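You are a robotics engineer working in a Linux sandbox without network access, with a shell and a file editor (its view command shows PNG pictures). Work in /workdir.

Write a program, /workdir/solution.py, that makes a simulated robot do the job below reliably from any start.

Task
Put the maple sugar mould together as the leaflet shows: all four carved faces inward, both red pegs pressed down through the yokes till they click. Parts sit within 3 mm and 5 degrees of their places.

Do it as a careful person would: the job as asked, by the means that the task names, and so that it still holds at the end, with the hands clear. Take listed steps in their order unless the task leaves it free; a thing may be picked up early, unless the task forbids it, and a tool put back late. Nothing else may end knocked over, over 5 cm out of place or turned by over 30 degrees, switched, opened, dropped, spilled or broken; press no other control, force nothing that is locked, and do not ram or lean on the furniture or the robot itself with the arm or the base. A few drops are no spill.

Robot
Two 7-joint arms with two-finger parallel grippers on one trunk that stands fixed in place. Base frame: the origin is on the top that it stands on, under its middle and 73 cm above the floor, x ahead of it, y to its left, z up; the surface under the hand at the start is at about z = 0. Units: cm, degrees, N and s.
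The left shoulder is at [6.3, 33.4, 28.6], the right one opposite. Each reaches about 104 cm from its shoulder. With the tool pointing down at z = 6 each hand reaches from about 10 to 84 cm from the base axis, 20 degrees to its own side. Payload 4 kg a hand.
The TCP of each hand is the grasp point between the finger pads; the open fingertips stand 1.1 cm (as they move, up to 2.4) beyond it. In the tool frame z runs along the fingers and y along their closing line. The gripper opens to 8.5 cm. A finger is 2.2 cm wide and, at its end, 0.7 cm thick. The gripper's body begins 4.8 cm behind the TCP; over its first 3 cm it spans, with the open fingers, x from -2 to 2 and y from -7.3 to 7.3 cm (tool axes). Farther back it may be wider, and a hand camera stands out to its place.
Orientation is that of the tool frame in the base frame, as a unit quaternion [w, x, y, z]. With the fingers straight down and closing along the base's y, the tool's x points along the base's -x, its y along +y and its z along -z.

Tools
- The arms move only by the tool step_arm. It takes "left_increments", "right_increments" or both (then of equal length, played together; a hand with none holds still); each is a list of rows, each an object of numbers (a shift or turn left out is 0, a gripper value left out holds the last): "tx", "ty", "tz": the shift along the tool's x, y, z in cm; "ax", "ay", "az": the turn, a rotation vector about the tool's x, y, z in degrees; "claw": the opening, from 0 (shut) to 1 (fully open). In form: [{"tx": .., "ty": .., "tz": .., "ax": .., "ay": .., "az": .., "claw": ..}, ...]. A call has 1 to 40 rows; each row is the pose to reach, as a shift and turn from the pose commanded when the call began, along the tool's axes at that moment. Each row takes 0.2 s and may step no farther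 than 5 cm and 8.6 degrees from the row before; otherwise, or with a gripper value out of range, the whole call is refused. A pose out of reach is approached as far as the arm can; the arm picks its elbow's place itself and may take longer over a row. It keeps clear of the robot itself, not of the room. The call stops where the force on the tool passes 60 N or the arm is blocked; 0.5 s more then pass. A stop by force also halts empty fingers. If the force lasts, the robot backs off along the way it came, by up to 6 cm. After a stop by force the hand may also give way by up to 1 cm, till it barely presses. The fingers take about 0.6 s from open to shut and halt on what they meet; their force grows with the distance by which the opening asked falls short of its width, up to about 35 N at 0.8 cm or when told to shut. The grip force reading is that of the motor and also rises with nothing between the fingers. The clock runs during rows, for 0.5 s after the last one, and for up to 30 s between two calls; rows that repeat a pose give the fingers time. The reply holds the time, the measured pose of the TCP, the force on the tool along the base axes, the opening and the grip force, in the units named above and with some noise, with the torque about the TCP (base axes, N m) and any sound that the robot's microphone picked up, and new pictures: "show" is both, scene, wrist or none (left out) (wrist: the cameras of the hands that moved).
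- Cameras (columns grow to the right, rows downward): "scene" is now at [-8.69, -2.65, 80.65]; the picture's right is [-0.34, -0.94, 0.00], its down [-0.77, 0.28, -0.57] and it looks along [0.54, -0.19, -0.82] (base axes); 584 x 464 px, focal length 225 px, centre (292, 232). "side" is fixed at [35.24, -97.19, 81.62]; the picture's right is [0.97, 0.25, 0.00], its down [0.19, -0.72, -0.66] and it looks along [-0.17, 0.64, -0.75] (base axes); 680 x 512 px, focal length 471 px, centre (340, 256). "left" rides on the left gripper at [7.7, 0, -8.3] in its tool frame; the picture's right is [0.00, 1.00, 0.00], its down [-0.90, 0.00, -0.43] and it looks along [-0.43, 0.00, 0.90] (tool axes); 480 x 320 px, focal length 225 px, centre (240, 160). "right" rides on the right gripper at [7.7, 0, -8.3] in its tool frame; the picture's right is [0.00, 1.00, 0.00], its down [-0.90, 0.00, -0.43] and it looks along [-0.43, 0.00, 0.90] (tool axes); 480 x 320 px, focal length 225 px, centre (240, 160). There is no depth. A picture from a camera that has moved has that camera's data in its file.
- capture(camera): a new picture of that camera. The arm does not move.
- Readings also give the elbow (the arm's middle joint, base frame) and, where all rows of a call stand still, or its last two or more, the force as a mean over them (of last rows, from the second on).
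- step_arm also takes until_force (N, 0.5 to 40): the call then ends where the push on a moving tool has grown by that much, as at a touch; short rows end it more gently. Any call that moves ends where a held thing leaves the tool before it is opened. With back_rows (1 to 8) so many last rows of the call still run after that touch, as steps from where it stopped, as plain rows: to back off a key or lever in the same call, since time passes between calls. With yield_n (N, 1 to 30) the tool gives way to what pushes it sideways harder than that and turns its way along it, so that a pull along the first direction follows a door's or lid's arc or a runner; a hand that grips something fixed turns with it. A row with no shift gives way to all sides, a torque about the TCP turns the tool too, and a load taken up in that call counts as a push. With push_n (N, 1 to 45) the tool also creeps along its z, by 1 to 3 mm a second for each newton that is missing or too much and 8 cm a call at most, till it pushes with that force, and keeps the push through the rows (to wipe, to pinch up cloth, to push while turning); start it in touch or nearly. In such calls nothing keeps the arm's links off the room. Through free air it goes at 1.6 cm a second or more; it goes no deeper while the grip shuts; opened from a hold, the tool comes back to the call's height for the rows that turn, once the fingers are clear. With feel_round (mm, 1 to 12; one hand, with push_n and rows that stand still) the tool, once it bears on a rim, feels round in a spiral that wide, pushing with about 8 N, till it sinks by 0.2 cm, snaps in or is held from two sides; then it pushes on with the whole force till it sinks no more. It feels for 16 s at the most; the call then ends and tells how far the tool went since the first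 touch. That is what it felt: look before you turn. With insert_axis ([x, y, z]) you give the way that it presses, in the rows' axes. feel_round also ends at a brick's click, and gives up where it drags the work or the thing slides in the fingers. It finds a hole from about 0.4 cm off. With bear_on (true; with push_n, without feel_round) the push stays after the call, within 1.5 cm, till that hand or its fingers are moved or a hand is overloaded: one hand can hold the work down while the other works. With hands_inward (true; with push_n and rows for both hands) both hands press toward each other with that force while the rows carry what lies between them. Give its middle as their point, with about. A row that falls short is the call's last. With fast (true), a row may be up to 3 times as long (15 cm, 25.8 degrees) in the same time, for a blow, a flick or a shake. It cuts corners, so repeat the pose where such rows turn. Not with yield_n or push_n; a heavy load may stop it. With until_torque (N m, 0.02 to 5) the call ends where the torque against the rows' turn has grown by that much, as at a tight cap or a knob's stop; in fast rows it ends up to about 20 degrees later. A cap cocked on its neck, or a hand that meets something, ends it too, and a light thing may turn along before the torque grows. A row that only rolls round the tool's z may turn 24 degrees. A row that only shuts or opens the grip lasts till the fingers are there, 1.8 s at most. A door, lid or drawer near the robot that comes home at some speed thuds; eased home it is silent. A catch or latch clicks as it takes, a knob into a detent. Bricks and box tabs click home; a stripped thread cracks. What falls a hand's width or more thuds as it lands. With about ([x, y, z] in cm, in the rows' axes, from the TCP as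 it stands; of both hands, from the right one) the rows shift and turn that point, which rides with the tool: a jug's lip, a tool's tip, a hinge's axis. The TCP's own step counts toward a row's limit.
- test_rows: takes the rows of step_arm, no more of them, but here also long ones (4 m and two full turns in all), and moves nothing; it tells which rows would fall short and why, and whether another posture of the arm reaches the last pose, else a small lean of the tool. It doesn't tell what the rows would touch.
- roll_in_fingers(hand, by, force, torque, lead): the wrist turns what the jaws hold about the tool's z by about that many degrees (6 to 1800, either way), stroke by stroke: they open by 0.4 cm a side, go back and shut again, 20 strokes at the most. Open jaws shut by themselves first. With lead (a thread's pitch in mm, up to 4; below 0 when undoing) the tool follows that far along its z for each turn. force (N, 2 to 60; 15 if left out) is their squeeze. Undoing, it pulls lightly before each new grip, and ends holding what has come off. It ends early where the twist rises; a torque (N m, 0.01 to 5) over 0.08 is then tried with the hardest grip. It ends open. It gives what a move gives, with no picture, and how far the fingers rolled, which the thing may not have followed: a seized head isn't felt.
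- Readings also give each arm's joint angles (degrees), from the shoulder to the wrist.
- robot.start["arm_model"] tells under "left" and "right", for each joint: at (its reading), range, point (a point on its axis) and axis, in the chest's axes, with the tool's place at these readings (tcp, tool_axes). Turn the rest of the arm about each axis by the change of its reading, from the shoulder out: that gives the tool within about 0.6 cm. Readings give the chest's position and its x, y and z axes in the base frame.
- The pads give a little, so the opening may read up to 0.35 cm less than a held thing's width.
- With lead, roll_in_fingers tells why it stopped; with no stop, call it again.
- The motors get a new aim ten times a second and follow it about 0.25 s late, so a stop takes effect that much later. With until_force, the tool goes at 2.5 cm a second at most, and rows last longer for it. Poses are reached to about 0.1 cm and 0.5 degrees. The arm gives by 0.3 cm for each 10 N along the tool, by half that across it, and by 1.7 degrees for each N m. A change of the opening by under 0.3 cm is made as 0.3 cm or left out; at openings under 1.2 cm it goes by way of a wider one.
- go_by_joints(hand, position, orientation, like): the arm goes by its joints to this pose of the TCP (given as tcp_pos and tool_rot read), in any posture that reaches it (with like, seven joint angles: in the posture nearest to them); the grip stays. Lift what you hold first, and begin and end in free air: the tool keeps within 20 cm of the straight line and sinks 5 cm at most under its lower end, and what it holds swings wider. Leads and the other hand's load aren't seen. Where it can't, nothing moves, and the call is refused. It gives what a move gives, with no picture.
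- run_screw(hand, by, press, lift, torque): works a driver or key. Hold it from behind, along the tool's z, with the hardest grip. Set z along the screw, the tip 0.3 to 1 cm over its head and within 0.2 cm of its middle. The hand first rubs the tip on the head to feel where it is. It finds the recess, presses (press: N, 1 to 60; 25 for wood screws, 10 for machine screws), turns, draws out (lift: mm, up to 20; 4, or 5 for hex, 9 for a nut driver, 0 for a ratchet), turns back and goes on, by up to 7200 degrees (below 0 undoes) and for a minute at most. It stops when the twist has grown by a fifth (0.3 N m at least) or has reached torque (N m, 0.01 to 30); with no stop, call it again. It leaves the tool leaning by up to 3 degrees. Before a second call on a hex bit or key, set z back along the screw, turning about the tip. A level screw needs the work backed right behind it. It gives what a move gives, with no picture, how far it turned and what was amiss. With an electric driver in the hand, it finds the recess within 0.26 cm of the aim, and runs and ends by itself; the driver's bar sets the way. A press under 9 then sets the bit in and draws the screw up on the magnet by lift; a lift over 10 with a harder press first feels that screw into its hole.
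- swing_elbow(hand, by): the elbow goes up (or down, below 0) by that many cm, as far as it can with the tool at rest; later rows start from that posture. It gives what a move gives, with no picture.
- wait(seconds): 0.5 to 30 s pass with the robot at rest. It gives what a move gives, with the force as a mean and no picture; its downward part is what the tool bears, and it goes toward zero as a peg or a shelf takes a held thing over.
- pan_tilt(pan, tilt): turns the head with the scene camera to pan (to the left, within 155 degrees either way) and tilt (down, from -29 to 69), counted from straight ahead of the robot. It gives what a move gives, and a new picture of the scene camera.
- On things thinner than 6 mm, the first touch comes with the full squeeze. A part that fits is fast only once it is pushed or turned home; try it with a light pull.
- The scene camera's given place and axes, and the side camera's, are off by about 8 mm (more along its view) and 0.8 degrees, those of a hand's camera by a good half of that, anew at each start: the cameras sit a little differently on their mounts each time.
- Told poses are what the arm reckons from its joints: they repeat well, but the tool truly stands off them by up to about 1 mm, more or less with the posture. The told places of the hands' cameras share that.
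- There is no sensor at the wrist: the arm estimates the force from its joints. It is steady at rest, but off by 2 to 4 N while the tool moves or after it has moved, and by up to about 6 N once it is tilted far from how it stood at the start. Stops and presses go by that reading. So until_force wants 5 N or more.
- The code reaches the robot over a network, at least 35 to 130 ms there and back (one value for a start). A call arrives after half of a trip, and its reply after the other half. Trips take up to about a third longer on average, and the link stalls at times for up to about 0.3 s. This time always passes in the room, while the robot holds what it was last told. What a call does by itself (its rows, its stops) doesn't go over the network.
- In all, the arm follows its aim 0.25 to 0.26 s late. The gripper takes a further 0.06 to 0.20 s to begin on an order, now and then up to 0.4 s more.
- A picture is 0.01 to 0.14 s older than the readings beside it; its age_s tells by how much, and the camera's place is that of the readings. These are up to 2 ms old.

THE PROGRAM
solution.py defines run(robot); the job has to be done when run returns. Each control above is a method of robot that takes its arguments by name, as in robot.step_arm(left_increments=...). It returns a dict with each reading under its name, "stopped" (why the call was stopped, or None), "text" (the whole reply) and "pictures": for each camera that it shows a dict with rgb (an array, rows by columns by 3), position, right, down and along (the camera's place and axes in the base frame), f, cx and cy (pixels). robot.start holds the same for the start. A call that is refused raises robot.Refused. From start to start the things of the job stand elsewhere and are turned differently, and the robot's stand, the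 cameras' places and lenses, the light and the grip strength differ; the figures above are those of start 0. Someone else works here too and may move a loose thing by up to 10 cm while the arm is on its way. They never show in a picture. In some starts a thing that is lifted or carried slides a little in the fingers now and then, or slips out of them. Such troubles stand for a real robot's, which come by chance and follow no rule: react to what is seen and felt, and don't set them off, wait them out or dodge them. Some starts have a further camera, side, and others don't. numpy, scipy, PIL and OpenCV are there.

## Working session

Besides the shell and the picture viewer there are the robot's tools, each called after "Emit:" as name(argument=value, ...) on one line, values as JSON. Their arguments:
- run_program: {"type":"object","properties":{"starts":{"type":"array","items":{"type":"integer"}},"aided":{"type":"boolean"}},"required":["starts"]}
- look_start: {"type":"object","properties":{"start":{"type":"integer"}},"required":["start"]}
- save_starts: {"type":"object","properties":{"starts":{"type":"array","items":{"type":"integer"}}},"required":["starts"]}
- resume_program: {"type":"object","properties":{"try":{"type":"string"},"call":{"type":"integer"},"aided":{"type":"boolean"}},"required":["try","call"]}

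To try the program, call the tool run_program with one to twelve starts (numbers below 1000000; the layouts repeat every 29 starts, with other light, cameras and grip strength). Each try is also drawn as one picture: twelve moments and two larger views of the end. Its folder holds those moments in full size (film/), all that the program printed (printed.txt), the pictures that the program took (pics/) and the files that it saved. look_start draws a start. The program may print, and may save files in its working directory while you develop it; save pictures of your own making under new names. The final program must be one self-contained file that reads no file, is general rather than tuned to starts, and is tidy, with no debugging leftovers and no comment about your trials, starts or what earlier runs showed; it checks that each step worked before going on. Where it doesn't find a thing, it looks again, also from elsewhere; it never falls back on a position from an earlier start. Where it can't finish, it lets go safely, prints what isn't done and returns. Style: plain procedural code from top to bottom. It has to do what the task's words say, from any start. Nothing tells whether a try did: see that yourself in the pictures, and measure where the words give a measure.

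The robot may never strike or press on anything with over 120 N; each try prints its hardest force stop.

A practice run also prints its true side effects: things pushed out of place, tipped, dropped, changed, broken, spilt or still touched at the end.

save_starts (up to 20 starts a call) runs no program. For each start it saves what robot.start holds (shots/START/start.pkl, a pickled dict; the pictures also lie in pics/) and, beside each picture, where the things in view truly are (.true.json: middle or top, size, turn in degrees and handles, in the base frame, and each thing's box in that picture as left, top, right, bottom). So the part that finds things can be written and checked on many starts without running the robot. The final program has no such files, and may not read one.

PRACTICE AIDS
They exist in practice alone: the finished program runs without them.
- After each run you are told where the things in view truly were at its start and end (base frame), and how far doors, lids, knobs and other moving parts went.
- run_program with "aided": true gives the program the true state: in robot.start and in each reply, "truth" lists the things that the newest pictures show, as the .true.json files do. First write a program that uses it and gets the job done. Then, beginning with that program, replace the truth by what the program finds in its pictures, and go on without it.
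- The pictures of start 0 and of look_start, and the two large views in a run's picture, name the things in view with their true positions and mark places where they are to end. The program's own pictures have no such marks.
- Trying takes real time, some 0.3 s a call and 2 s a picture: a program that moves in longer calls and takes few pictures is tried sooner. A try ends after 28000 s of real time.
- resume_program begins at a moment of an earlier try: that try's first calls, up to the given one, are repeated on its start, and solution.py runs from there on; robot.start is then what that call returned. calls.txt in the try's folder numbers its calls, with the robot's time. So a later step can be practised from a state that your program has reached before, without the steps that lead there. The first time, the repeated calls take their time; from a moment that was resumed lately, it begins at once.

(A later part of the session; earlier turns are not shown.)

```bash
cd /workdir && cat src/5_look.py
```

```text
# ---------------------------------------------------------------- looking round

SURVEY = [(36, 10, 0, 15), (16, 10, 20, 0), (26, 20, 90, 0), (30, 10, 180, -5), (34, 48, 180, -5), (22, 8, -90, -5),
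          (26, 50, -90, -12), (34, 42, -15, 12)]
HIGH = 35
# A fit tells something about a thing only if so many of its edge points were in sight.
SEEN = 60
LOOSE = {"side": 2, "block": 1, "end": 2, "yoke": 2}
BYSTANDERS = {"tumbler": 3, "pitcher": 1, "leaflet": 1}


def of_kind(*kinds):
    return [thing for thing in STATE["things"] if thing["kind"] in kinds]


def loose_ones(*kinds):
    return [thing for thing in of_kind(*kinds) if thing["place"] is None and not thing["hand"]]


def placed_parts():
    return [thing for thing in STATE["things"] if thing["place"] is not None]


def held_parts():
    return [thing for thing in STATE["things"] if thing["hand"]]


def middle_of(thing):
    return apply(thing["pose"], (0, 0, SHAPES[thing["kind"]]["size"][2] / 2))


def is_fallen(part):
    return part["pose"][2, 2] < 0.98 or part["pose"][2, 3] > 0.9


def forget(things):
    STATE["things"] = [thing for thing in STATE["things"] if not any(thing is other for other in things)]


def base_pose():
    return of_kind("base")[0]["pose"]


def free_places(kind):
    return [place for place in PLACES[kind] if not any(part["place"] is place for part in placed_parts())]


def high_pose(hand, x, y, yaw, tilt):
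    """A pose high above the table, given for the left hand and mirrored for the right one."""
    mirror = 1 if hand == "left" else -1
    return pointing_down((x, mirror * y, HIGH), mirror * yaw, tilt)


def park(hand):
    return np.abs(joints(hand) - STATE["park"][hand]).max() < 3 or travel(hand, STATE["park"][hand])


def is_holding(hand):
    return any(part["hand"] == hand for part in held_parts())


def make_room(hand):
    """Parks the other hand unless it holds a part; this one goes first if it is in the way."""
    other = other_hand(hand)
    return is_holding(other) or park(other) or park(hand) and park(other)


def open_wide(hand):
    if width(hand) < FULL_OPENING - 1:
        set_opening(hand, FULL_OPENING)


def get_ready(robot):
    STATE.update(robot=robot, reading=robot.start, things=[], askew={hand: np.eye(4) for hand in HANDS},
                 mount={}, park={}, doubted=[], shunned=[], spots=[], random=np.random.default_rng(0))
    read_arm_models(robot.start)
    for hand in HANDS:
        STATE["mount"][hand] = inverse(tool_pose(hand)) @ camera_pose(robot.start["pictures"][hand])
        postures = postures_for(hand, high_pose(hand, 30, 50, -15, 0))
        STATE["park"][hand] = postures[strain(hand, postures).argmin()]
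        move(hand, raised(tool_pose(hand), max(0, HIGH - tool_pose(hand)[2, 3])))
    STATE["bounds"] = {hand: robot_obstacles(hand, STATE["park"][other_hand(hand)]) + surroundings()[1:] for hand in HANDS}


def survey():
    """Pictures of the whole table; a hand that holds a part stays where it is."""
    views = []
    for hand in HANDS:
        if is_holding(hand):
            views.append(look(hand))
            continue
        make_room(hand)
        mounts = []
        for place in SURVEY:
            if go_to(hand, high_pose(hand, *place)):
                open_wide(hand)
                views.append(look(hand))
                mounts.append(twist(inverse(tool_pose(hand)) @ views[-1]["told"]))
        if mounts and not STATE["things"]:
            STATE["mount"][hand] = pose(*np.mean(mounts, axis=0).reshape(2, 3))
    return views


def viewpoints(hand, point, yaw, distance, slant, turns=(0, -30, 30)):
    """Costs and postures for a picture of a point from that far off, looking about toward yaw."""
    options = []
    for turn, lean in itertools.product(turns, (0, -15, 15)):
        tool = pointing_down((0, 0, 0), yaw + turn, slant + lean - 25)
        camera = tool @ STATE["mount"][hand]
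        tool[:3, 3] = point - distance * camera[:3, 2] - camera[:3, 3]
        postures = ranked_postures(hand, tool, 3.0)[:1]
        options += [(strain(hand, postures)[0] + abs(lean) + turn ** 2 / 100
                     + 0.1 * np.abs(posture - joints(hand)).sum(), posture) for posture in postures]
    return options


def take_viewpoint(hand, options):
    """Goes to the cheapest viewpoint that there is a way to, with the fingers out of the picture's middle."""
    open_wide(hand)
    return any(travel(hand, posture) for _, posture in sorted(options, key=lambda option: option[0])[:10])


def look_at(hand, point, yaw, distance, slant):
    """A list with one picture of a point; empty if there is no way."""
    if not is_holding(hand) and make_room(hand) and take_viewpoint(hand, viewpoints(hand, point, yaw, distance, slant)):
        return [look(hand)]
    return []


def watch(thing, drop):
    """Brings the free hand to where its camera sees the face of a held part all the way down."""
    worker, hand = thing["hand"], other_hand(thing["hand"])
    tool = tool_pose(worker)
    obstacles = robot_obstacles(hand, follow(worker, joints(worker), raised(tool, -drop), 8)[0][0])
    point = apply(tool @ thing["held"], (0, 0, SHAPES[thing["kind"]]["size"][2] / 2)) - [0, 0, 0.6 * drop]
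    options = []
    for turn, distance in itertools.product((0, 180), (29, 36, 44)):
        for cost, posture in viewpoints(hand, point, heading(tool[:3, 1]) + turn, distance, 60, range(-60, 61, 20)):
            camera = (forward(hand, posture)[0][0] @ STATE["mount"][hand])[:3, 3]
            sight = np.linspace(camera, point + 13 * unit(camera - point), 12)
            if clearance(hand, [posture], carried_balls(hand), obstacles)[0] > 2 \
                    and distance_to(obstacles[:-1] + thing_obstacles(), sight).min() > 0:
                options.append((cost + 2 * distance + 60 * (camera[0] < 8), posture))
    note("watch", len(options), min([option[0] for option in options] + [999]))
    return take_viewpoint(hand, options)


def look_round(point, distance=31, hands=HANDS):
    """Close pictures of a point from all round, each time from other sides."""
    start = STATE["random"].uniform(0, 360)
    return [view for k, hand in enumerate(hands) for yaw in (0, 120, 240)
            for view in look_at(hand, point, start + yaw + 60 * k, distance, 30)]


def hands_near(point):
    """Both hands, the nearer one first."""
    return HANDS if point[1] > 0 else HANDS[::-1]


def find_carving(thing, views=()):
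    """Turns a part's pose end for end if need be, so that its carved face looks along its -y."""
    views, face = list(views), thing["pose"][:3, 1]
    point = middle_of(thing)
    votes = carving_votes(views, thing)
    if abs(face[2]) > 0.6:
        votes = votes if abs(votes[1] - votes[0]) > 0.05 else [face[2], -face[2]]
    else:
        for distance, sign in itertools.product((36, 46), (1, -1)):
            if max(votes) > 0.25 and min(votes) <= 0:
                break
            yaw, hands = heading(sign * face), hands_near(point)
            close = look_at(hands[0], point, yaw, distance, 40) or look_at(hands[1], point, yaw, distance, 40)
            fit(close, [(thing, NUDGED)])
            views += close
            votes = carving_votes(views, thing)
        thing["faced"] = abs(votes[1] - votes[0]) > 0.1
    note("carving", thing["kind"], np.array(votes), len(views))
    if votes[1] > votes[0]:
        thing["pose"] = thing["pose"] @ pose(turn=(0, 0, 180))


def fit_mould(views, more=()):
    """Fits the base, the parts that sit in it and any further movers to pictures."""
    base, = of_kind("base")
    for last, reaches in enumerate(((5, 4, 3, 2, 1.5), (3, 2, 1.5))):
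        for part in placed_parts():
            proud = PROUD * (part["kind"] == "peg" and not part["clicked"])
            part["pose"] = raised(base["pose"] @ part["place"], proud)
        fit(views, [(base, NUDGED)] + last * ([(part, SEATED) for part in placed_parts()] + list(more)), reaches)


def is_seated(kind, frame, place):
    """Tells whether a part at this pose sits at a place of the mould, rather than on its rim or beside it."""
    seat = base_pose() @ place
    if kind == "peg":
        x, y, z = apply(inverse(seat) @ frame, (0, 0, HEAD))
        return np.hypot(x, y) < 0.5 and z < HEAD + 1.3
    return farthest(kind, nearest_twin(frame, seat), seat) < 0.55


def refind_mould(views):
    """Follows the base if it was moved, and drops the parts that no longer sit in it; tells whether it was seen well."""
    base, = of_kind("base")
    fit_mould(views)
    if base["match"] < 0.6:
        known = STATE["things"]
        STATE["things"] = held_parts()
        found = search(views, "base", area_round(base["pose"], 25), wanted=2)
        STATE["things"] = known
        fits = [(base["match"], base["pose"])]
        for other in found:
            base["pose"] = nearest_twin(other["pose"], fits[0][1])
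            fit_mould(views)
            fits.append((base["match"], base["pose"]))
        base["pose"] = max(fits, key=lambda entry: entry[0])[1]
        fit_mould(views)
    newest = [kind for kind in PLACES if len(free_places(kind)) < 2][-1:]
    for part in placed_parts():
        if part["kind"] in newest + ["end"] and part["kind"] != "peg" and part["count"] > SEEN:
            seated, match = part["pose"], part["match"]
            fits = []
            for height, tilt in ((0, 0), (0.8, 0), (0.4, 4), (0.4, -4)):
                part["pose"] = seated @ pose((0, 0, height), (0, tilt, 0))
                fit([dict(view) for view in views], [(part, ANYHOW)])
                fits.append((part["match"], part["pose"]))
            best, part["pose"] = max(fits, key=lambda entry: entry[0])
            note("seated?", part["kind"], twist(inverse(base["pose"] @ part["place"]) @ part["pose"]), match, best, part["count"])
            if match < 0.35 or best > match + 0.12 and not is_seated(part["kind"], part["pose"], part["place"]):
                part["place"] = None
            else:
                part["pose"] = seated
                if part["kind"] in CARVED and carving_votes(views, part)[1] > 0.25:
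                    note("FACES OUT", carving_votes(views, part))
                    part.update(pose=seated @ pose(turn=(0, 0, 180)), place=None)
    return base["match"] > 0.55


def refind_loose(views, kind):
    """Finds the loose things of a kind afresh: where they were, upright, fallen over, or fallen into the mould."""
    guesses = [thing for thing in loose_ones(kind) if thing["count"] > SEEN]
    forget(guesses)
    wanted = LOOSE[kind] - len(of_kind(kind))

    def sure_ones():
        return [thing for thing in best_of(guesses, wanted) if thing["match"] > 0.75]

    if len(sure_ones()) < wanted:
        guesses += search(views, kind, wanted=wanted)
    if len(sure_ones()) < wanted and STATE["spots"] and kind in PLACES:
        guesses += [fitted(views, kind, base_pose() @ place, ANYHOW) for place in free_places(kind)]
        for tipped in ((90, 0, 0), (0, 90, 0), (180, 0, 0)):
            guesses += search(views, kind, wanted=wanted, loose=ANYHOW, tipped=tipped)
        for point in STATE["spots"][-2:][::-1] + [base_pose()[:3, 3]]:
            known = sure_ones()
            if len(known) < wanted:
                STATE["things"] += known
                guesses += search_tumbled(views, kind, point)
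                forget(known)
    note("found", kind, [(round(t["match"], 2), int(t["count"]), twist(t["pose"]).round(1).tolist()) for t in best_of(guesses, wanted + 1)])
    STATE["things"] += [thing for thing in best_of(guesses, wanted) if thing["match"] > 0.5]


def refind_pegs(views):
    """Finds the pegs by their red heads: in the mould, in their block, or fallen."""
    clicked = [peg["place"] for peg in of_kind("peg") if peg["clicked"]]
    forget([peg for peg in of_kind("peg") if not peg["hand"]
            and sum(is_in_sight(view, apply(peg["pose"], [(0, 0, HEAD)]), [])[0] for view in views) > 3])
    holes = [base_pose() @ place for place in PLACES["peg"]]
    holes += [block["pose"] @ pose((x, 0, 0.6)) for block in of_kind("block") for x in (-2.5, 2.5)]
    bystanders = thing_obstacles(of_kind("base", "pitcher", *LOOSE))
    for head in red_heads(views):
        known = [apply(peg["pose"], (0, 0, HEAD)) for peg in of_kind("peg") if not peg["hand"]]
        if len(of_kind("peg")) < 2 and distance_to(bystanders, head) > 0.5 \
                and all(np.linalg.norm(head - other) > 1.5 for other in known):
            hole = min(holes, key=lambda hole: np.linalg.norm(hole[:2, 3] - head[:2]))
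            if np.linalg.norm(hole[:2, 3] - head[:2]) < 0.7 and head[2] > 8:
                rise = head[2] - hole[2, 3] - HEAD
                peg = new_thing("peg", raised(hole, rise if rise > 0.7 else 0))
            else:
                peg = fallen_peg(views, head)
                if peg["match"] < 0.55:
                    continue
            note("found peg", head, twist(peg["pose"]), peg["match"])
            STATE["things"].append(peg)
    for peg in of_kind("peg"):
        peg["clicked"] = any(is_seated("peg", peg["pose"], place) for place in clicked) and not peg["hand"]


def take_stock(views):
    """Brings all that is known into line with these pictures."""
    first = not STATE["spots"]
    refind_mould(views)
    for thing in loose_ones(*LOOSE, *BYSTANDERS):
        fit([dict(view) for view in views], [(thing, STANDING)])
        if thing["count"] > SEEN and thing["match"] < (0.15 if thing["kind"] == "pitcher" else 0.4):
            forget([thing])
    for kind, count in BYSTANDERS.items():
        if len(of_kind(kind)) < count:
            STATE["things"] += search(views, kind, BACK_ROW, wanted=count - len(of_kind(kind)))
    for kind in LOOSE:
        refind_loose(views, kind)
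        fit(views, [(thing, NUDGED) for thing in loose_ones("base", *LOOSE)], calibrate=first)
    refind_pegs(views)
    for kind in PLACES:
        for part, place in itertools.product(loose_ones(kind), free_places(kind)):
            if is_seated(kind, part["pose"], place):
                part["pose"] = nearest_twin(part["pose"], base_pose() @ place)
                if kind not in CARVED or carving_votes(views, part)[1] < 0.2:
                    part.update(place=place, faced=True)


def is_all_found():
    """Tells whether all parts are known, and the fallen ones surely."""
    doubtful = [part for part in loose_ones("side", "end", "yoke") if is_fallen(part) and part["match"] < 0.7]
    return not doubtful and all(len(of_kind(kind)) == 2 for kind in PLACES)


def find_everything():
    """Looks over the table, then closely at the base and at what has fallen; tells whether there is a base."""
    views = survey()
    if not of_kind("base"):
        base = calibrate(views)
        if base is None:
            return False
        STATE["things"].append(base)
    take_stock(views)
    for distance in (31, 27, 38):
        views += look_round(base_pose()[:3, 3], distance)
        doubtful = [middle_of(part) * [1, 1, 0] for part in loose_ones(*PLACES) if is_fallen(part)]
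        for spot in doubtful + STATE["spots"][-1:] * (not is_all_found()):
            if np.linalg.norm(spot - base_pose()[:3, 3]) > 12:
                views += look_round(spot, distance, hands_near(spot)[:1])
        take_stock(views)
        if is_all_found():
            break
    for thing in loose_ones(*CARVED):
        find_carving(thing, views)
    return True


def is_as_known(things, least):
    """Tells whether the last fit met these things, as far as it saw them. No pose is doubted twice."""
    for thing in things:
        if thing["count"] > SEEN and thing["match"] < least \
                and all(gap(thing["pose"], frame)[0] > 0.5 for frame in STATE["doubted"]):
            note("DOUBT", thing["kind"], thing["match"], thing["count"])
            STATE["doubted"].append(thing["pose"])
            return False
    return True
```

```bash
cd /workdir && cat src/6_plan.py
```

```text
# ---------------------------------------------------------------- planning a move

# Where the pads may take each part: a point, the part's axis along which the fingers close, and a cost.
HOLDS = {"side": [((0, 0, 4.6), 1, 0), ((0, 0, 2), 1, 30)]
         + [((s * x, 0, 4.6), 1, cost) for s in (1, -1) for x, cost in ((2.6, 25), (8.2, 80))]
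         + [((x, s * y, 3.3), 2, cost + 10 * abs(x)) for s in (1, -1) for x in (0, 2.8, -2.8)
            for y, cost in ((0.3, 0), (0.7, 10))],
         "end": [((0, 0, 5.7), 1, 0), ((0, 0, 4), 1, 20), ((0, 0, 1.5), 1, 40), ((2, 0, 4), 1, 40), ((-2, 0, 4), 1, 40)]
         + [((0, s * y, z), 0, cost + more) for s in (1, -1) for z, more in ((3.6, 0), (1.2, 40))
            for y, cost in ((0.35, 0), (0.75, 10))],
         "yoke": [((s * x, 0, z), 1, cost) for s in (1, -1) for x, z, cost in ((5.45, 1.5, 0), (4.3, 2.8, 20))]
         + [((0, 0, 1.5), 1, 0), ((0, 0, 1.5), 2, 0), ((0, 0.45, 1.5), 2, 10), ((0, -0.45, 1.5), 2, 10)]
         + [((s * 5.8, 0, 1.5), axis, 60) for s in (1, -1) for axis in (1, 2)],
         "peg": [((0, 0, HEAD), 1, 0), ((0.45, 0, HEAD), 1, 10), ((-0.45, 0, HEAD), 1, 10)]
         + [((s * 0.35, 0, z), 1, 60) for s in (1, -1) for z in (5, 2)]}
# The turns from upright in which a part may be set down to be taken anew, the most useful first.
STAGED = {"side": [(0, 0, 0), (0, 90, 0), (0, -90, 0), (90, 0, 0), (-90, 0, 0)],
          "end": [(0, 0, 0), (0, 90, 0), (0, -90, 0), (90, 0, 0), (-90, 0, 0)],
          "yoke": [(0, 0, 0), (0, 90, 0), (0, -90, 0), (90, 0, 0), (-90, 0, 0)], "peg": [(0, 85.5, 0)]}
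CARRY = 12.5
# How much wider than a part the fingers open, and how far the hand keeps from other things; below 0 it may brush them.
ROOMY, SNUG, BRUSHING = (1.6, 0.3), (0.7, 0.03), (0.8, -0.6)


@functools.cache
def all_grips(kind):
    """Ways to hold a part: a hand, the tool's pose in the part's frame, the part's width there, and a cost."""
    found = []
    for (point, axis, cost), angle, flip in itertools.product(HOLDS[kind], range(-180, 180, 15), (0, 180)):
        thickness = SHAFT if kind == "peg" and point[2] < HEAD else SHAPES[kind]["size"][axis]
        across = pose(turn=((0, 0, 90), (0, 0, 0), (90, 0, 0))[axis])
        tool = pose(point) @ across @ pose(turn=(0, angle, 0)) @ pointing_down((0, 0, fingertip(thickness) - 0.7), flip)
        if tool_clearance(tool, hand_balls(thickness + 1), SHAPES[kind]["bulk"])[0] > 0.3:
            found += [{"hand": hand, "tool": tool, "width": thickness, "cost": cost, "stops": []} for hand in HANDS]
    return found


def present_grip(part):
    return {"hand": part["hand"], "tool": inverse(part["held"]), "width": part["width"], "cost": 0, "stops": []}


def twins(kind, frame):
    """The poses in which a part looks the same."""
    count = {"yoke": 2, "peg": 12}.get(kind, 1)
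    return [frame @ pose(turn=(0, 0, 360 * k / count)) for k in range(count)]


def lean_cost(tool):
    """A hand should point down, with its fingers closing about level."""
    lean = np.degrees(np.arccos(np.clip(-tool[2, 2], -1, 1)))
    return 0.7 * lean + 8 * (lean > 5) + 100 * abs(tool[2, 1]) if lean < 66 and abs(tool[2, 1]) < 0.76 else np.inf


def lowest(kind, frame):
    return apply(frame, SHAPES[kind]["skin"])[:, 2].min()


def backed(tool, height):
    """A tool pose drawn back upward; at first it keeps to the plane between the fingers."""
    aside = -tool[2, 1] * tool[:2, 1] / (1 - tool[2, 1] ** 2)
    return pose((*min(height, 4) * aside, height)) @ tool


def access(hand, tool, balls, near, rise, margin):
    """What it costs to come down to a tool pose, and the posture to come down from."""
    far = STATE["bounds"][hand]
    line = [backed(tool, rise * share) for share in np.linspace(0, 1, 9) ** 2]
    room = tool_clearance(line, balls, near).min()
    if room < margin or tool_clearance(line, balls, far).min() < 0.5:
        return np.inf, None
    postures, costs = postures_for(hand, tool), 0
    for stop in (line[0], line[5], line[7], line[8]):
        if not len(postures):
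            return np.inf, None
        postures, fine = follow(hand, postures, stop, 5)
        fine &= within_range(hand, postures) & (arm_clearance(hand, postures, balls, near + far) > 1)
        postures, costs = postures[fine], np.maximum(costs, strain(hand, postures))[fine]
    if not len(postures):
        return np.inf, None
    gaps = np.reshape([gap(tool, failed) for other, failed in STATE["shunned"] if other == hand], (-1, 2))
    if (gaps < (1, 5)).all(axis=1).sum() > 1:
        return np.inf, None
    failures = 25 * (gaps < (1, 5)).all(axis=1).sum() + 15 * (gaps[:, 0] < 5).sum()
    return costs.min() + 40 * max(0, margin + 0.7 - room) + failures, postures[costs.argmin()]


def reachable(thing, grips, frames, leeway=ROOMY, most=999):
    """The grips that can hold a thing at one of these poses, the cheapest first.

    Each gets one more stop: the thing's pose there, the posture above it, how far above that is, and the opening.
    """
    near, table = thing_obstacles([thing]), surroundings()[:1]
    rise = max(6.5, CARRY - lowest(thing["kind"], frames[0]))
    play, margin = leeway
    leans = [[lean_cost(frame @ grip["tool"]) for frame in frames] for grip in grips]
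    found = []
    for grip, costs in sorted(zip(grips, leans), key=lambda pair: pair[0]["cost"] + min(pair[1])):
        best = np.inf, None
        for frame, lean in zip(frames, costs):
            tool = frame @ grip["tool"]
            if lean + 10 < best[0] and tool_clearance(tool, hand_balls(grip["width"]), table)[0] > 0.1:
                cost, posture = access(grip["hand"], tool, hand_balls(grip["width"] + play), near, rise, margin)
                if lean + cost < best[0]:
                    best = lean + cost, (frame, posture, rise, grip["width"] + play)
        if best[1]:
            found.append(dict(grip, cost=grip["cost"] + best[0], stops=grip["stops"] + [best[1]]))
        if len(found) >= most:
            break
    return sorted(found, key=lambda grip: grip["cost"])


def takes_at(part, frame, leeway=ROOMY, most=999):
    return reachable(part, all_grips(part["kind"]), twins(part["kind"], frame), leeway, most)


def goals(kind, place):
    """The poses at which a part is let go in a place of the mould."""
    return twins(kind, raised(base_pose() @ place, PROUD * (kind == "peg")))


def resting(kind, turn):
    """A shape turned over and set on the table, its middle above the origin."""
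    frame = pose(turn=turn) @ pose((0, 0, -SHAPES[kind]["size"][2] / 2))
    return raised(frame, -lowest(kind, frame))


def free_poses(thing, rest):
    """Poses of a resting part on bare spots of the table, the roomiest and most central first."""
    spots = grid((20, 26, 32, 38), range(-48, 49, 6), [0])
    obstacles = thing_obstacles([thing]) + fixed_robot()
    room = distance_to(obstacles, spots + [0, 0, 1])
    chosen = []
    for spot in spots[np.argsort(0.1 * np.linalg.norm(spots - [30, 0, 0], axis=1) - np.minimum(room, 13))]:
        if len(chosen) < 10 and all(np.linalg.norm(spot - other) > 9 for other in chosen):
            chosen.append(spot)
    frames = [pose(spot, (0, 0, yaw)) @ rest for spot in chosen for yaw in range(0, 360, 30)]
    return [frame for frame in frames if distance_to(obstacles, apply(frame, SHAPES[thing["kind"]]["skin"])).min() > 2.5]


def move_by_stage(thing, takes, places):
    """A move to a free spot from which the part can be taken to the mould, at once or by way of one more spot."""
    kind = thing["kind"]
    gives = [grip for place in places for grip in reachable(thing, all_grips(kind), goals(kind, place), SNUG)]
    for is_last in (False, True):
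        useful = []
        for turn in STAGED[kind]:
            options = []
            for frame in free_poses(thing, resting(kind, turn)):
                for second in reachable(thing, gives, twins(kind, frame), most=2)[:1]:
                    useful.append(frame)
                    options += [(first["cost"] + second["cost"], first)
                                for first in reachable(thing, takes, twins(kind, frame), most=2)[:1]]
                if len(options) >= 12:
                    break
            if options:
                return min(options, key=lambda option: option[0])[1]
        if is_last or not useful:
            return None
        gives = reachable(thing, all_grips(kind), useful[::len(useful) // 40 + 1])


def move_anywhere(thing):
    """A move that sets a held part down on any free spot."""
    for turn in STAGED[thing["kind"]]:
        for frame in free_poses(thing, resting(thing["kind"], turn)):
            for grip in reachable(thing, [present_grip(thing)], twins(thing["kind"], frame)):
                return grip
    return None


def plan_move(kind, parts, leeway):
    """The next move for one of these parts: the part, the grip with its stops, and the place or None for a free spot.

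    A part that has twice failed to go in is set down, to be taken anew.
    """
    places = free_places(kind)
    takes = [[present_grip(part)] if part["hand"] else takes_at(part, part["pose"], leeway) for part in parts]
    direct = {(i, j): grip for i, j in itertools.product(range(len(parts)), range(len(places)))
              if parts[i]["kind"] == kind and parts[i]["misses"] < 2
              for grip in reachable(parts[i], takes[i], goals(kind, places[j]), SNUG, 8)[:1]}
    if direct:
        i, j = min(direct, key=lambda pair: 1.1 * direct[pair]["cost"]
                   + direct.get((1 - pair[0], 1 - pair[1]), {"cost": 400})["cost"])
        return parts[i], direct[i, j], places[j]
    for part, grips in zip(parts, takes):
        grip = grips and move_by_stage(part, grips, free_places(part["kind"])) or part["hand"] and move_anywhere(part)
        if grip:
            return part, grip, None
    return None


def touches(point, near, rise, yaws=range(0, 360, 30)):
    """Ways to set the lowest edge of the shut fingertips on a point, the cheapest first: cost, hand, tool, posture."""
    options = []
    for tilt, yaw, hand in itertools.product((0, 15, -15, 30, -30, 45, -45), yaws, HANDS):
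        tool = pointing_down(point, yaw, tilt) @ pose((-1.0 * np.sign(tilt), 0, -fingertip(0)))
        cost, posture = access(hand, tool, hand_balls(0), near, rise, 0.2)
        if posture is not None:
            options.append((cost + lean_cost(tool) + 0.05 * np.abs(posture - joints(hand)).sum(), hand, tool, posture))
    return sorted(options, key=lambda option: option[0])


def is_in_mould(points):
    """Tells whether any of these points lies well inside the wood of the mould."""
    return any(is_inside(apply(inverse(part["pose"]), points), SHAPES[part["kind"]]["solids"], 0.25).any()
               for part in of_kind("base") + placed_parts())


def plan_push(part):
    """A straight push that takes a part away from what hems it in, from behind it or else bearing on its top.

    Gives the hand, its first pose, the posture above that, the shift, and whether it bears on the top.
    """
    form, centre = SHAPES[part["kind"]], middle_of(part)
    skin, near = apply(part["pose"], form["skin"]), thing_obstacles([part]) + fixed_robot()
    room, shifts = distance_to(near, skin).min(), []
    for way, length in itertools.product(around(24), (5, 9, 13)):
        swept = skin + np.linspace(0, length, 20)[:, None, None] * way
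        rooms = distance_to(near, swept).min(axis=1)
        x, y, _ = centre + length * way
        if rooms.min() > min(room, 0.3) - 0.3 and 4 < x < 44 and -62 < y < 52 and not is_in_mould(swept.reshape(-1, 3)):
            skew = np.abs(way @ part["pose"][:3, :3]).max()
            shifts.append((min(rooms[-1], 7) - 0.15 * length + 4 * skew - 0.05 * np.hypot(x - 28, y / 2), way, length))
    tops = []
    for share in (0, 0.2, -0.2, 0.4, -0.4):
        column = centre + share * form["size"].max() * part["pose"][:3, form["size"].argmax()] \
            + grid([0], [0], np.arange(10, -1, -0.1))
        tops += list(column[is_inside(apply(inverse(part["pose"]), column), form["solids"])][:1])
    shifts = [(not takes_at(part, pose(length * way) @ part["pose"], most=1), way, length)
              for _, way, length in sorted(shifts, key=lambda each: -each[0])[:25]]
    for on_top, (_, way, length) in sorted(itertools.product((False, True), shifts), key=lambda each: each[1][0]):
        lane = skin[np.abs(np.cross(way, skin - centre)[:, 2]) < 1.3]
        behind = centre + (((lane - centre) @ way).min() - 1.9) * way
        behind[2] = max(lane[:, 2].min(), 0) + 0.4
        yaws, shift = heading(way) + np.arange(0, 360, 90), (length + 0.9) * way
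        for start in tops if on_top else [behind]:
            for _, hand, tool, posture in touches(start, near if on_top else thing_obstacles(), CARRY, yaws):
                line = [pose(share * shift) @ tool for share in np.linspace(0, 1, 8)]
                if all(access(hand, stop, hand_balls(0), near, CARRY, 0.2)[0] < np.inf for stop in line[1:]):
                    return hand, tool, posture, shift, on_top
    return None
```

```bash
cd /workdir && cat src/7_work.py dev/devtail.py dev/drops.py
```

```text
# ---------------------------------------------------------------- taking a part


def true_tool(view, wanted):
    """The pose to ask for so that the tool comes to the wanted one, going by what a fit made of this view."""
    return tool_pose(view["hand"]) @ inverse(view_tool(view)) @ wanted


def step_down_to(hand, target):
    """The arm ignores very small changes of its aim, so each aim is reached from a little above."""
    return move(hand, raised(target, 0.4), target, stride=0.6, until_force=14)


def come_above(hand, posture):
    """Takes a hand to where its work begins, by way of its parking place if need be."""
    arrived = make_room(hand) and travel(hand, posture)
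    if arrived is None:
        arrived = park(hand) and travel(hand, posture)
    STATE["no way"] = arrived is None
    return arrived


def check_around(view):
    """Tells whether the loose things in a picture still stand where they did."""
    things = [thing for thing in loose_ones(*LOOSE, "tumbler") if np.linalg.norm(thing["pose"][:3, 3] - eye(view)[:3, 3]) < 42]
    before = [thing["pose"] for thing in things]
    fit([dict(view)], [(thing, NUDGED) for thing in things], (4, 3, 2))
    for thing, frame in zip(things, before):
        thing["pose"] = frame
    note("around", [(t["kind"], round(t["match"], 2), int(t["count"])) for t in things if t["count"] > 60])
    return is_as_known(things, 0.25)


def refit(view, thing, spread=NUDGED):
    """Brings a loose part's pose up to date; tells whether it is still about where it was."""
    before = thing["pose"]
    fit([view], [(thing, spread)], (6, 4, 3, 2, 1.5))
    note("refit", thing["kind"], twist(inverse(before) @ thing["pose"]), thing["match"], thing["count"])
    return thing["match"] > 0.35 and is_as_known([thing], 0.45 if thing["kind"] == "peg" else 0.6)


def is_held(thing):
    return width(thing["hand"]) > thing["width"] - 0.6


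def pick(thing, grip):
    """Takes a part and lifts it clear of everything; tells whether it is in the hand."""
    hand, (thing["pose"], posture, rise, opening) = grip["hand"], grip["stops"][0]
    set_opening(hand, opening)
    if not come_above(hand, posture):
        return False
    view = look(hand)
    if not (refit(view, thing) and check_around(view)):
        return False
    for height in (4, 0):
        stops = [true_tool(view, backed(thing["pose"] @ grip["tool"], height + more)) for more in (1.5, 0)]
        if not move(hand, *stops, stride=0.6, until_force=10):
            return False
        view = look(hand)
        if not refit(view, thing, SETTLED) and (height or thing["match"] < 0.2):
            return False
    set_opening(hand, 0)
    off = twist(inverse(view_tool(view)) @ thing["pose"] @ grip["tool"])
    note("picked", off, width(hand))
    if abs(width(hand) - grip["width"]) > 0.45:
        set_opening(hand, opening)
        return False
    held = pose(off[:3] * [1, 0, 1], off[3:] * [0, 1, 0]) @ inverse(grip["tool"])
    thing.update(hand=hand, gripped=held, held=held, width=grip["width"])
    start = tool_pose(hand)
    if move(hand, backed(start, 4), stride=0.6):
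        move(hand, backed(start, rise), stride=1.5)
    return is_held(thing)


def find_slide(views, thing):
    """Finds whether a part has slid or turned between the pads."""
    pads = pose((0, 0, fingertip(thing["width"]) - 0.7))

    def fit_from(x, z, angle):
        thing["held"] = pads @ pose((x, 0, z), (0, angle, 0)) @ inverse(pads) @ thing["gripped"]
        fit([dict(view, told=view["told"] @ view["jitter"], jitter=np.eye(4)) for view in views], [(thing, SLID)])
        is_free = not is_in_mould(apply(pose_in(views[0], thing), SHAPES[thing["kind"]]["skin"]))
        return is_free * thing["match"] * thing["count"] / (thing["count"] + 30), thing["count"], thing["held"]

    fits = [fit_from(0, 0, 0)]
    if thing["match"] < 0.72:
        fits += [fit_from(*start) for start in grid((-0.6, 0, 0.6), (-0.6, 0, 0.6, 1.2), range(-18, 19, 6))]
    merit, count, held = max(fits, key=lambda entry: entry[0] + 0.06 * (entry is fits[0]))
    slide = twist(held @ inverse(thing["gripped"]))
    slid = merit > 0.45 and farthest(thing["kind"], held, thing["gripped"]) > 0.2
    note("SLID" if slid else "held", slide, merit, fits[0][0], count, len(fits))
    if slid:
        thing["gripped"] = pose(slide[:3] * [1, 0, 1], slide[3:] * [0, 1, 0]) @ thing["gripped"]


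def look_at_held(thing, may_slide=True):
    """The working hand's picture, after the part and the mould were fitted to it and to the watching hand's."""
    views = [look(thing["hand"])]
    if thing["watched"]:
        views.append(dict(look(other_hand(thing["hand"])), partner=views[0]))
    if may_slide:
        fit_mould(views)
        find_slide(views, thing)
    thing["held"] = thing["gripped"]
    fit_mould(views, [(thing, WATCHED if thing["watched"] else FIRM)])
    return views[0]


def let_go(thing, opening, rise):
    """Opens the fingers a little and takes the hand straight up."""
    hand = thing["hand"]
    thing.update(pose=tool_pose(hand) @ thing["held"], hand=None, misses=0)
    set_opening(hand, opening)
    start = tool_pose(hand)
    return move(hand, raised(start, 2.5), stride=0.6) and move(hand, raised(start, rise), stride=1.5)


def put_down(thing, grip):
    """Sets a held part on the table; tells whether it stands there as meant."""
    hand, (frame, posture, rise, opening) = thing["hand"], grip["stops"][-1]
    if not (come_above(hand, posture) and is_held(thing)):
        return False
    thing["watched"] = watch(thing, rise)
    if not (is_held(thing) and check_around(look_at_held(thing))):
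        return False
    target = frame @ inverse(thing["held"])
    for _ in range(2):
        if is_held(thing) and tool_pose(hand)[2, 3] > target[2, 3] + 0.6 \
                and move(hand, raised(target, 1), stride=0.6, until_force=8):
            move(hand, raised(target, -0.2), stride=0.1, until_force=6)
    note("put down", tool_pose(hand)[2, 3] - target[2, 3])
    if not is_held(thing) or tool_pose(hand)[2, 3] > target[2, 3] + 4:
        return False
    let_go(thing, opening, rise)
    thing["pose"] = frame
    return refit(look(hand), thing)


def push_clear(part):
    """Pushes a part that can't be taken where it lies to where there is more room; tells whether there was a way."""
    plan = plan_push(part)
    if not plan:
        return False
    hand, tool, posture, shift, on_top = plan
    note("PUSH", hand, twist(tool), shift, on_top)
    STATE["trying"] = [(hand, tool)]
    set_opening(hand, 0)
    if come_above(hand, posture) and refit(look(hand), part) and move(hand, raised(tool, 1), stride=0.6, until_force=8):
        touched = not move(hand, raised(tool, -0.6 * on_top), stride=0.15, until_force=6)
        if touched == on_top:
            start = raised(tool_pose(hand), -0.3 * on_top)
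            move(hand, start, pose(shift) @ start, stride=0.4, until_force=15 + 10 * on_top)
            note("pushed", tool_pose(hand)[:3, 3] - tool[:3, 3], force(hand))
            move(hand, pose(-0.5 * unit(shift) + [0, 0, on_top]) @ tool_pose(hand))
    return True


# ---------------------------------------------------------------- putting a part in its place

# How high above its place a part first has to fit between the others.
ENTRY = {"side": 0.8, "end": 5.8, "yoke": 1.0, "peg": 7.7}
# A part that stands no higher than this above its place is caught by it, and settles when it is let go.
ENGAGED = {"side": 0.4, "end": 0.7, "yoke": 0.68, "peg": 0.5}
# Changes of the aim for one try after another: along the part's x and y, and about its z.
TRIES = [(0, 0, 0), (0.08, 0, 0), (-0.08, 0, 0), (0, 0.07, 0), (0, -0.07, 0), (0.04, 0, 0.6), (-0.04, 0, -0.6),
         (0.1, 0.08, 0), (-0.1, -0.08, 0), (0.1, -0.08, 0), (-0.1, 0.08, 0), (0.18, 0, 0), (-0.18, 0, 0)]


def seat_for(kind, goal):
    """Where a part has to enter, going by how the parts that take it stand."""
    if kind == "side":
        return goal
    if kind == "peg":
        holes = [apply(yoke["pose"], (0, 0, 3)) for yoke in of_kind("yoke")]
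        hole = min(holes, key=lambda hole: np.linalg.norm(hole - goal[:3, 3]))
        return pose((*(hole - goal[:3, 3])[:2], 0)) @ goal
    slots = []
    for side in of_kind("side"):
        along = apply(inverse(base_pose() @ side["place"]), goal[:3, 3])[0]
        slots.append(apply(inverse(goal) @ side["pose"], (along, 0, 6.6)))
    (x, y, _), (length, skew, _) = (slots[0] + slots[1]) / 2, slots[0] - slots[1]
    return goal @ pose((x, y, 0), (0, 0, np.degrees(np.arctan(skew / length))))


def look_at_work(thing, may_slide=True):
    """The working hand's picture after a fit; None if the part or the mould is no longer there."""
    if not is_held(thing):
        return None
    view = look_at_held(thing, may_slide)
    note("mould", [(round(t["match"], 2), int(t["count"])) for t in of_kind("base") + placed_parts() + [thing]], twist(thing["held"] @ inverse(thing["gripped"])))
    others = [part for part in placed_parts() if part["kind"] != "peg"]
    is_met = thing["count"] < SEEN or thing["match"] > 0.35
    return view if is_met and is_as_known(of_kind("base"), 0.4) and is_as_known(others, 0.25) else None


def feel_in(thing, height):
    """Slides a part to and fro on the rim that it has met, with the tool at this height, so that it can sink in.

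    All but a peg go only along their y and about their z, which doesn't rock the sides in their grooves.
    """
    hand, phases = thing["hand"], np.radians(np.arange(0, 361, 10))
    frame = raised(tool_pose(hand), height - tool_pose(hand)[2, 3]) @ thing["held"]
    along, across, turn = (0.2, 0.2, 0) if thing["kind"] == "peg" else (0, 0.2, 1.2)
    stops = [frame @ pose((x, y, 0), (0, 0, yaw)) @ inverse(thing["held"])
             for x, y, yaw in np.sin(phases[:, None] * [4, 3, 1]) * [along, across, turn]]
    return move(hand, *stops, until_force=20)


def put_in(thing, grip, place):
    """Lowers a held part into its place and lets go; tells whether it sits there."""
    hand, kind, (goal, posture, rise, opening) = thing["hand"], thing["kind"], grip["stops"][-1]
    goal = inverse(base_pose()) @ goal
    entry = ENTRY[kind] - PROUD * (kind == "peg")
    if not (come_above(hand, posture) and is_held(thing)):
        return False
    thing["watched"] = watch(thing, rise)
    thing["misses"] += 1
    view = look_at_work(thing)
    for number, (x, y, yaw) in enumerate(TRIES):
        for height in (1.6, 0.9)[number > 0:] + (0.5,):
            if not view:
                return False
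            wanted = seat_for(kind, base_pose() @ goal) @ pose((x, y, entry + height), (0, 0, yaw))
            note("miss", twist(inverse(view_tool(view) @ thing["held"]) @ wanted))
            target = true_tool(view, wanted @ inverse(thing["held"]))
            view = step_down_to(hand, target) and (look_at_work(thing) if height > 0.5 else view)
        start = tool_pose(hand)
        note("last", twist(inverse(start @ thing["held"]) @ target @ thing["held"]))
        if not view:
            return False
        entered = move(hand, raised(start, -1.0), stride=0.1, until_force=7)
        if not entered and is_held(thing) and feel_in(thing, min(tool_pose(hand)[2, 3] - 0.1, start[2, 3] - 0.65)):
            note("felt", tool_pose(hand)[2, 3] - start[2, 3], force(hand))
            entered = move(hand, raised(start, -1.1), stride=0.1, until_force=6)
        if entered:
            move(hand, raised(start, -0.6 - entry), stride=0.25, until_force=8)
        view = look_at_work(thing, may_slide=start[2, 3] - tool_pose(hand)[2, 3] < 2)
        if not view:
            return False
        off = inverse(base_pose() @ goal) @ view_tool(view) @ thing["held"]
        lift = (apply(off, SHAPES[kind]["skin"]) - SHAPES[kind]["skin"])[:, 2]
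        note("down", number, twist(off), lift.max(), force(hand))
        if np.abs(lift).max() < ENGAGED[kind]:
            break
        view = move(hand, raised(start, 1.2), stride=0.5) and look_at_work(thing)
    else:
        return False
    let_go(thing, opening, rise)
    thing["place"] = place
    refind_mould([look(each) for each in HANDS if each == hand or thing["watched"]])
    return thing["place"] is place


def press(peg):
    """Presses a peg down with the shut fingertips. One that won't click has missed its hole, and loses its place."""
    options = touches(apply(base_pose() @ peg["place"], (0, 0, 9.5)), thing_obstacles([peg]), 7)
    if not options:
        return
    _, hand, tool, posture = options[0]
    STATE["trying"] = [(hand, tool)]
    tool = inverse(base_pose()) @ tool
    set_opening(hand, 0)
    if not come_above(hand, posture):
        return
    view = look(hand)
    fit_mould([view])
    if not is_as_known(of_kind("base"), 0.5):
        return
    home = true_tool(view, base_pose() @ tool)
    step_down_to(hand, raised(home, 1.6))
    for preload, stir in ((0, 0), (0, 0.15), (0.4, 0.3)):
        move(hand, raised(home, -0.3), stride=0.1, until_force=6)
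        note("touch", tool_pose(hand)[2, 3] - home[2, 3], force(hand))
        if stir:
            touch = raised(tool_pose(hand), -0.1)
            move(hand, *(pose(stir * way) @ touch for way in np.tile(around(8), (2, 1))), raised(touch, -preload))
        move(hand, raised(tool_pose(hand), -2.4), stride=0.1, until_force=38)
        height = tool_pose(hand)[2, 3] - home[2, 3]
        peg["clicked"] = any(sound in STATE["reading"]["text"] for sound in ("snap", "click")) or stir > 0 and abs(height) < 0.2
        note("pressed", height, force(hand), peg["clicked"])
        move(hand, raised(home, 1.2), stride=0.5)
        if peg["clicked"]:
            break
    move(hand, raised(home, 7))
    if not peg["clicked"] and 0.4 < height < 1.4:
        peg.update(pose=raised(base_pose() @ peg["place"], height), place=None)


# ---------------------------------------------------------------- the job

MOST_STEPS, MOST_FAILURES = 120, 20


def next_step():
    """Does the next thing that the mould needs; tells whether that went as meant."""
    for peg in placed_parts():
        if peg["kind"] == "peg" and not peg["clicked"] and not held_parts():
            press(peg)
            if peg["place"] is not None:
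                return peg["clicked"]
    kind = next(kind for kind in PLACES if free_places(kind))
    for part in loose_ones(kind):
        if not part["faced"]:
            find_carving(part)
    fallen = [part for part in loose_ones(kind) if is_fallen(part)]
    for parts in [held_parts()] if held_parts() else [[part] for part in fallen] + [loose_ones(kind)]:
        plan = plan_move(kind, parts, ROOMY)
        if not plan and any(push_clear(part) for part in parts if not part["hand"]):
            return False
        if not plan: note("NO PLAN", kind)
        plan = plan or plan_move(kind, parts, BRUSHING)
        if plan:
            break
    else:
        return False
    part, grip, place = plan
    note("plan", kind, grip["hand"], grip["cost"], twist(grip["tool"]), "stage" if place is None else "mould", twist(grip["stops"][-1][0]))
    STATE["trying"] = [(grip["hand"], stop[0] @ grip["tool"]) for stop in grip["stops"]]
    if not (part["hand"] or pick(part, grip)):
        return False
    return put_down(part, grip) if place is None else put_in(part, grip, place)


def back_off():
    """After a failure: notes where it was and what fell, and takes the hands up from among the things."""
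    STATE["shunned"] += STATE["trying"]
    hands = [hand for hand, _ in STATE["trying"][:1]]
    last = STATE["spots"][-1] if STATE["spots"] else base_pose()[:3, 3]
    STATE["spots"].append(np.r_[tool_pose(hands[0])[:2, 3], 0] if hands else last + 8 * around(5)[2 * len(STATE["spots"]) % 5])
    forget([part for part in held_parts() if not is_held(part)])
    for hand in hands:
        move(hand, raised(tool_pose(hand), max(0, 21 - tool_pose(hand)[2, 3])), stride=1.5)


def is_done():
    return not any(map(free_places, PLACES)) and all(peg["clicked"] for peg in of_kind("peg"))


def work():
    """Goes step by step, and looks at everything anew after each failure."""
    sure, failures = False, 0
    for _ in range(MOST_STEPS):
        STATE.update({"trying": [], "no way": False})
        if not sure:
            sure = find_everything()
            failures += not sure
        elif is_done():
            refind_mould(look_round(base_pose()[:3, 3], 34))
            if is_done():
                return
            back_off()
            sure = False
        elif not next_step():
            note("FAILED")
            back_off()
            failures += 0.25 if STATE["no way"] else 1
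            is_over_mould = held_parts() and np.linalg.norm(STATE["spots"][-1] - base_pose()[:3, 3]) < 14
            sure = STATE["no way"] or is_over_mould and refind_mould([look(hand) for hand in HANDS])
        if failures > STOP_AFTER:
            return


def clear_hands():
    """Sets down what is still held, on a free spot or else right below, and parks both hands."""
    for part in held_parts():
        hand, grip = part["hand"], move_anywhere(part)
        if grip:
            put_down(part, grip)
        if part["hand"]:
            drop = lowest(part["kind"], tool_pose(hand) @ part["held"])
            move(hand, raised(tool_pose(hand), -drop), stride=0.5, until_force=6)
            let_go(part, part["width"] + ROOMY[0], CARRY)
    for hand in HANDS:
        make_room(hand)


def run(robot):
    get_ready(robot)
    for stage in (work, clear_hands):
        try:
            stage()
        except robot.Refused as refusal:
            print("The robot refused a move:", refusal)
    for kind in PLACES:
        if free_places(kind):
            print(f"Not done: {len(free_places(kind))} of the 2 {kind}s not in place.")
    if not all(peg["clicked"] for peg in placed_parts() if peg["kind"] == "peg"):
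        print("Not done: a peg has not clicked.")
    if is_done():
        print("The mould is together.")


# ---- dev only
import pickle, time, copy
np.set_printoptions(precision=3, suppress=True, linewidth=200)
LOG, CALLS = [], [0]
def note(*a):
    LOG.append(f"[{CALLS[0]} {STATE['reading']['time']:.0f}s] " + " ".join(f"{x:.3f}" if isinstance(x, float) else str(x).replace("np.float64", "") for x in a))
    open("log.txt", "a").write(LOG[-1] + "\n")
_call, _look, _run = call, look, run
def snapshot():
    return copy.deepcopy({k: v for k, v in STATE.items() if k not in ("robot", "reading")})
def call(control, **k):
    pickle.dump(snapshot(), STATES); STATES.flush()
    try:
        r = _call(control, **k)
    except STATE["robot"].Refused as e:
        CALLS[0] += 1; note("REFUSED", control, str(e)[:150], *([joints(k["hand"]), np.array(k["like"])] if "like" in k else [])); raise
    CALLS[0] += 1
    if control == "capture":
        pickle.dump((CALLS[0], k["camera"], r["pictures"][k["camera"]], {a: b for a, b in STATE["reading"].items() if a not in ("pictures", "truth")} | {"truth": r.get("truth")}, snapshot()), PICS); PICS.flush()
    else:
        if r["stopped"]: note("STOP", control, r["stopped"][:120])
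        for line in r["text"].split("\n"):
            if "sound" in line or "heard" in line or "out of reach" in line: note("SOUND", line[:160])
    return r
def run(robot):
    global PICS, STATES
    PICS, STATES = open("pics.pkl", "wb"), open("states.pkl", "wb")
    t0 = time.process_time()
    _run(robot)
    note("cpu", time.process_time() - t0)
STOP_AFTER = 12


# ---- dev only: lets parts fall on purpose, to practise the recovery
STOP_AFTER = 16
FATE, DROPPED = {}, []
_move, _gbj, _pick, _law = move, go_by_joints, pick, look_at_work
def pick(thing, grip):
    if "rng" not in FATE: FATE["rng"] = np.random.default_rng(int(abs(STATE["robot"].start["left_tcp_pos"][0]) * 1000) + SALT)
    r = FATE["rng"]; FATE["how"] = None
    if r.random() < CHANCE[thing["kind"]] and DROPPED.count(thing["kind"]) < 1:
        FATE.update(how=r.choice(["lift", "travel", "above"], p=WHERE), z=(thing["pose"] @ grip["tool"])[2, 3] + r.uniform(4, 12), share=r.random() ** 0.6, n=r.integers(1, 4))
    return _pick(thing, grip)
def drop(hand):
    r = FATE["rng"]; part = held_parts()[0]; DROPPED.append(part["kind"]); how = FATE["how"]; FATE["how"] = None
    tilt = dict(ax=float(np.clip(r.normal(0, 3), -2.9, 2.9)), ay=float(np.clip(r.normal(0, 3), -2.9, 2.9)))
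    if how == "above": tilt = {k: v * 0.3 for k, v in tilt.items()}
    step(hand, [tilt, {k: 2 * v for k, v in tilt.items()}])
    note("DROP left the tool", how, part["kind"], tool_pose(hand)[:3, 3])
    step(hand, [{"claw": min(1, (width(hand) + 1.5) / 8.5)}] * 5); step(hand, [{"claw": 0}] * 3)
def move(hand, *targets, **k):
    if FATE.get("how") == "lift" and is_holding(hand) and targets[-1][2, 3] > FATE["z"]:
        _move(hand, raised(targets[-1], FATE["z"] - targets[-1][2, 3]), **k); drop(hand); return False
    return _move(hand, *targets, **k)
def go_by_joints(hand, posture, splits=2):
    if FATE.get("how") == "travel" and is_holding(hand) and splits == 2:
        _gbj(hand, joints(hand) + FATE["share"] * (posture - joints(hand)), 1); drop(hand); return False
    return _gbj(hand, posture, splits)
def look_at_work(thing, *a, **k):
    if FATE.get("how") == "above":
        FATE["n"] -= 1
        if FATE["n"] == 0: drop(thing["hand"])
    return _law(thing, *a, **k)
_ns = next_step
def next_step():
    global STOP_AFTER
    if STATE["reading"]["time"] > 3300: STOP_AFTER = -1; print("TIME CAP"); return False
    return _ns()
SALT, CHANCE, WHERE = 2, dict(side=0.25, end=0.35, yoke=0.35, peg=0.45), [0.2, 0.45, 0.35]
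```

```bash
cd /workdir && cat dev/see.py dev/ed.py dev/i.py dev/build.sh; ls runs | tail -15
```

```text
# see.py run_dir call... [-s scale] [-c cols] [-n no overlay] : pictures of a try with the program's belief after the picture
import sys,pickle,numpy as np,cv2
sys.path.insert(0,'/workdir/dev')
from off import *
def stream(f):
    out=[]
    with open(f,'rb') as h:
        while True:
            try: out.append(pickle.load(h))
            except Exception: return out
def restore(state,reading):
    S.STATE.clear();S.STATE.update(state);S.STATE['reading']=reading
if __name__=='__main__':
    a=sys.argv[1:]; sc=1.3; cols=2; over=True
    if '-s' in a: i=a.index('-s'); sc=float(a[i+1]); del a[i:i+2]
    if '-c' in a: i=a.index('-c'); cols=int(a[i+1]); del a[i:i+2]
    if '-n' in a: a.remove('-n'); over=False
    P=stream(a[0]+'/pics.pkl'); ST=stream(a[0]+'/states.pkl')
    if len(a)==1: print([(p[0],p[1][0]) for p in P]); sys.exit()
    ims=[]
    for c in map(int,a[1:]):
        n,hand,pic,reading,state=min(P,key=lambda p:abs(p[0]-c))
        after=ST[n] if n<len(ST) else state
        restore(after,reading)
        v=S.make_view(hand,pic)
        if '-z' in sys.argv: pass
        im=draw(v,[t for t in S.STATE['things'] if t['kind'] not in('leaflet',)] if over else [],sc=sc,cover=False).copy()
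        cv2.putText(im,f'{n} {hand}',(4,16),0,.55,(0,255,255),1); ims.append(im)
    sheet(ims,min(cols,len(ims)),'/tmp/a.png')
def sub(f, a, b, n=1):
    f='/workdir/src/'+F[f]; s=open(f).read(); assert s.count(a)>=1,(f,a); s=s.replace(a,b) if n==0 else s.replace(a,b,n); open(f,'w').write(s)
def between(f, a, b, new):
    f='/workdir/src/'+F[f]; s=open(f).read(); i=s.index(a); j=s.index(b,i) if b else len(s); open(f,'w').write(s[:i]+new+s[j:])
F={1:'1_head.py',2:'2_shapes.py',3:'3_arm.py',4:'4_vision.py',5:'5_look.py',6:'6_plan.py',7:'7_work.py'}
import sys;sys.path.insert(0,'dev')
from off import *
def fake(n):
    st=pickle.load(open(f'shots/{n}/start.pkl','rb'))
    class R: start=st
    S.move=lambda *a,**k:True
    S.get_ready(R); S.STATE['things']=[S.new_thing(t['kind'],t['pose']) for t in truth(n)]
def solve():
    out=[]
    for _ in range(16):
        kinds=[k for k in S.PLACES if S.free_places(k) and S.loose_ones(k)]
        if not kinds: break
        kind=kinds[0]; p=S.plan_move(kind,S.loose_ones(kind),S.ROOMY)
        if not p:
            out.append(kind+'-NONE'); t=S.loose_ones(kind)[0]; t['place']=S.free_places(kind)[0]; t['pose']=S.base_pose()@t['place']; continue
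        t,g,pl=p; tilt=[round(np.degrees(np.arccos(np.clip(-(s[0]@g['tool'])[2,2],-1,1)))) for s in g['stops']]
        out.append(f"{kind[0]}{g['hand'][0].upper()}{g['cost']:.0f}"+(f"/{tilt[0]},{tilt[1]}" if max(tilt) else '')+('*' if pl is None else ''))
        t['pose']=g['stops'][-1][0]; t['place']=pl
    return out
if __name__=='__main__':
  for n in map(int,sys.argv[1:]):
    fake(n);t0=time.time(); out=solve()
    print(n,' '.join(out),f'{time.time()-t0:.0f}s',flush=True)
#!/bin/bash
cd /workdir; cat src/*.py dev/devtail.py "$@" > solution.py; python3 -c "import solution"
017_start6
017_start8
017_start9
018_start100
018_start101
018_start102
018_start103
018_start104
018_start105
018_start106
018_start107
018_start108
018_start109
018_start110
018_start111
```

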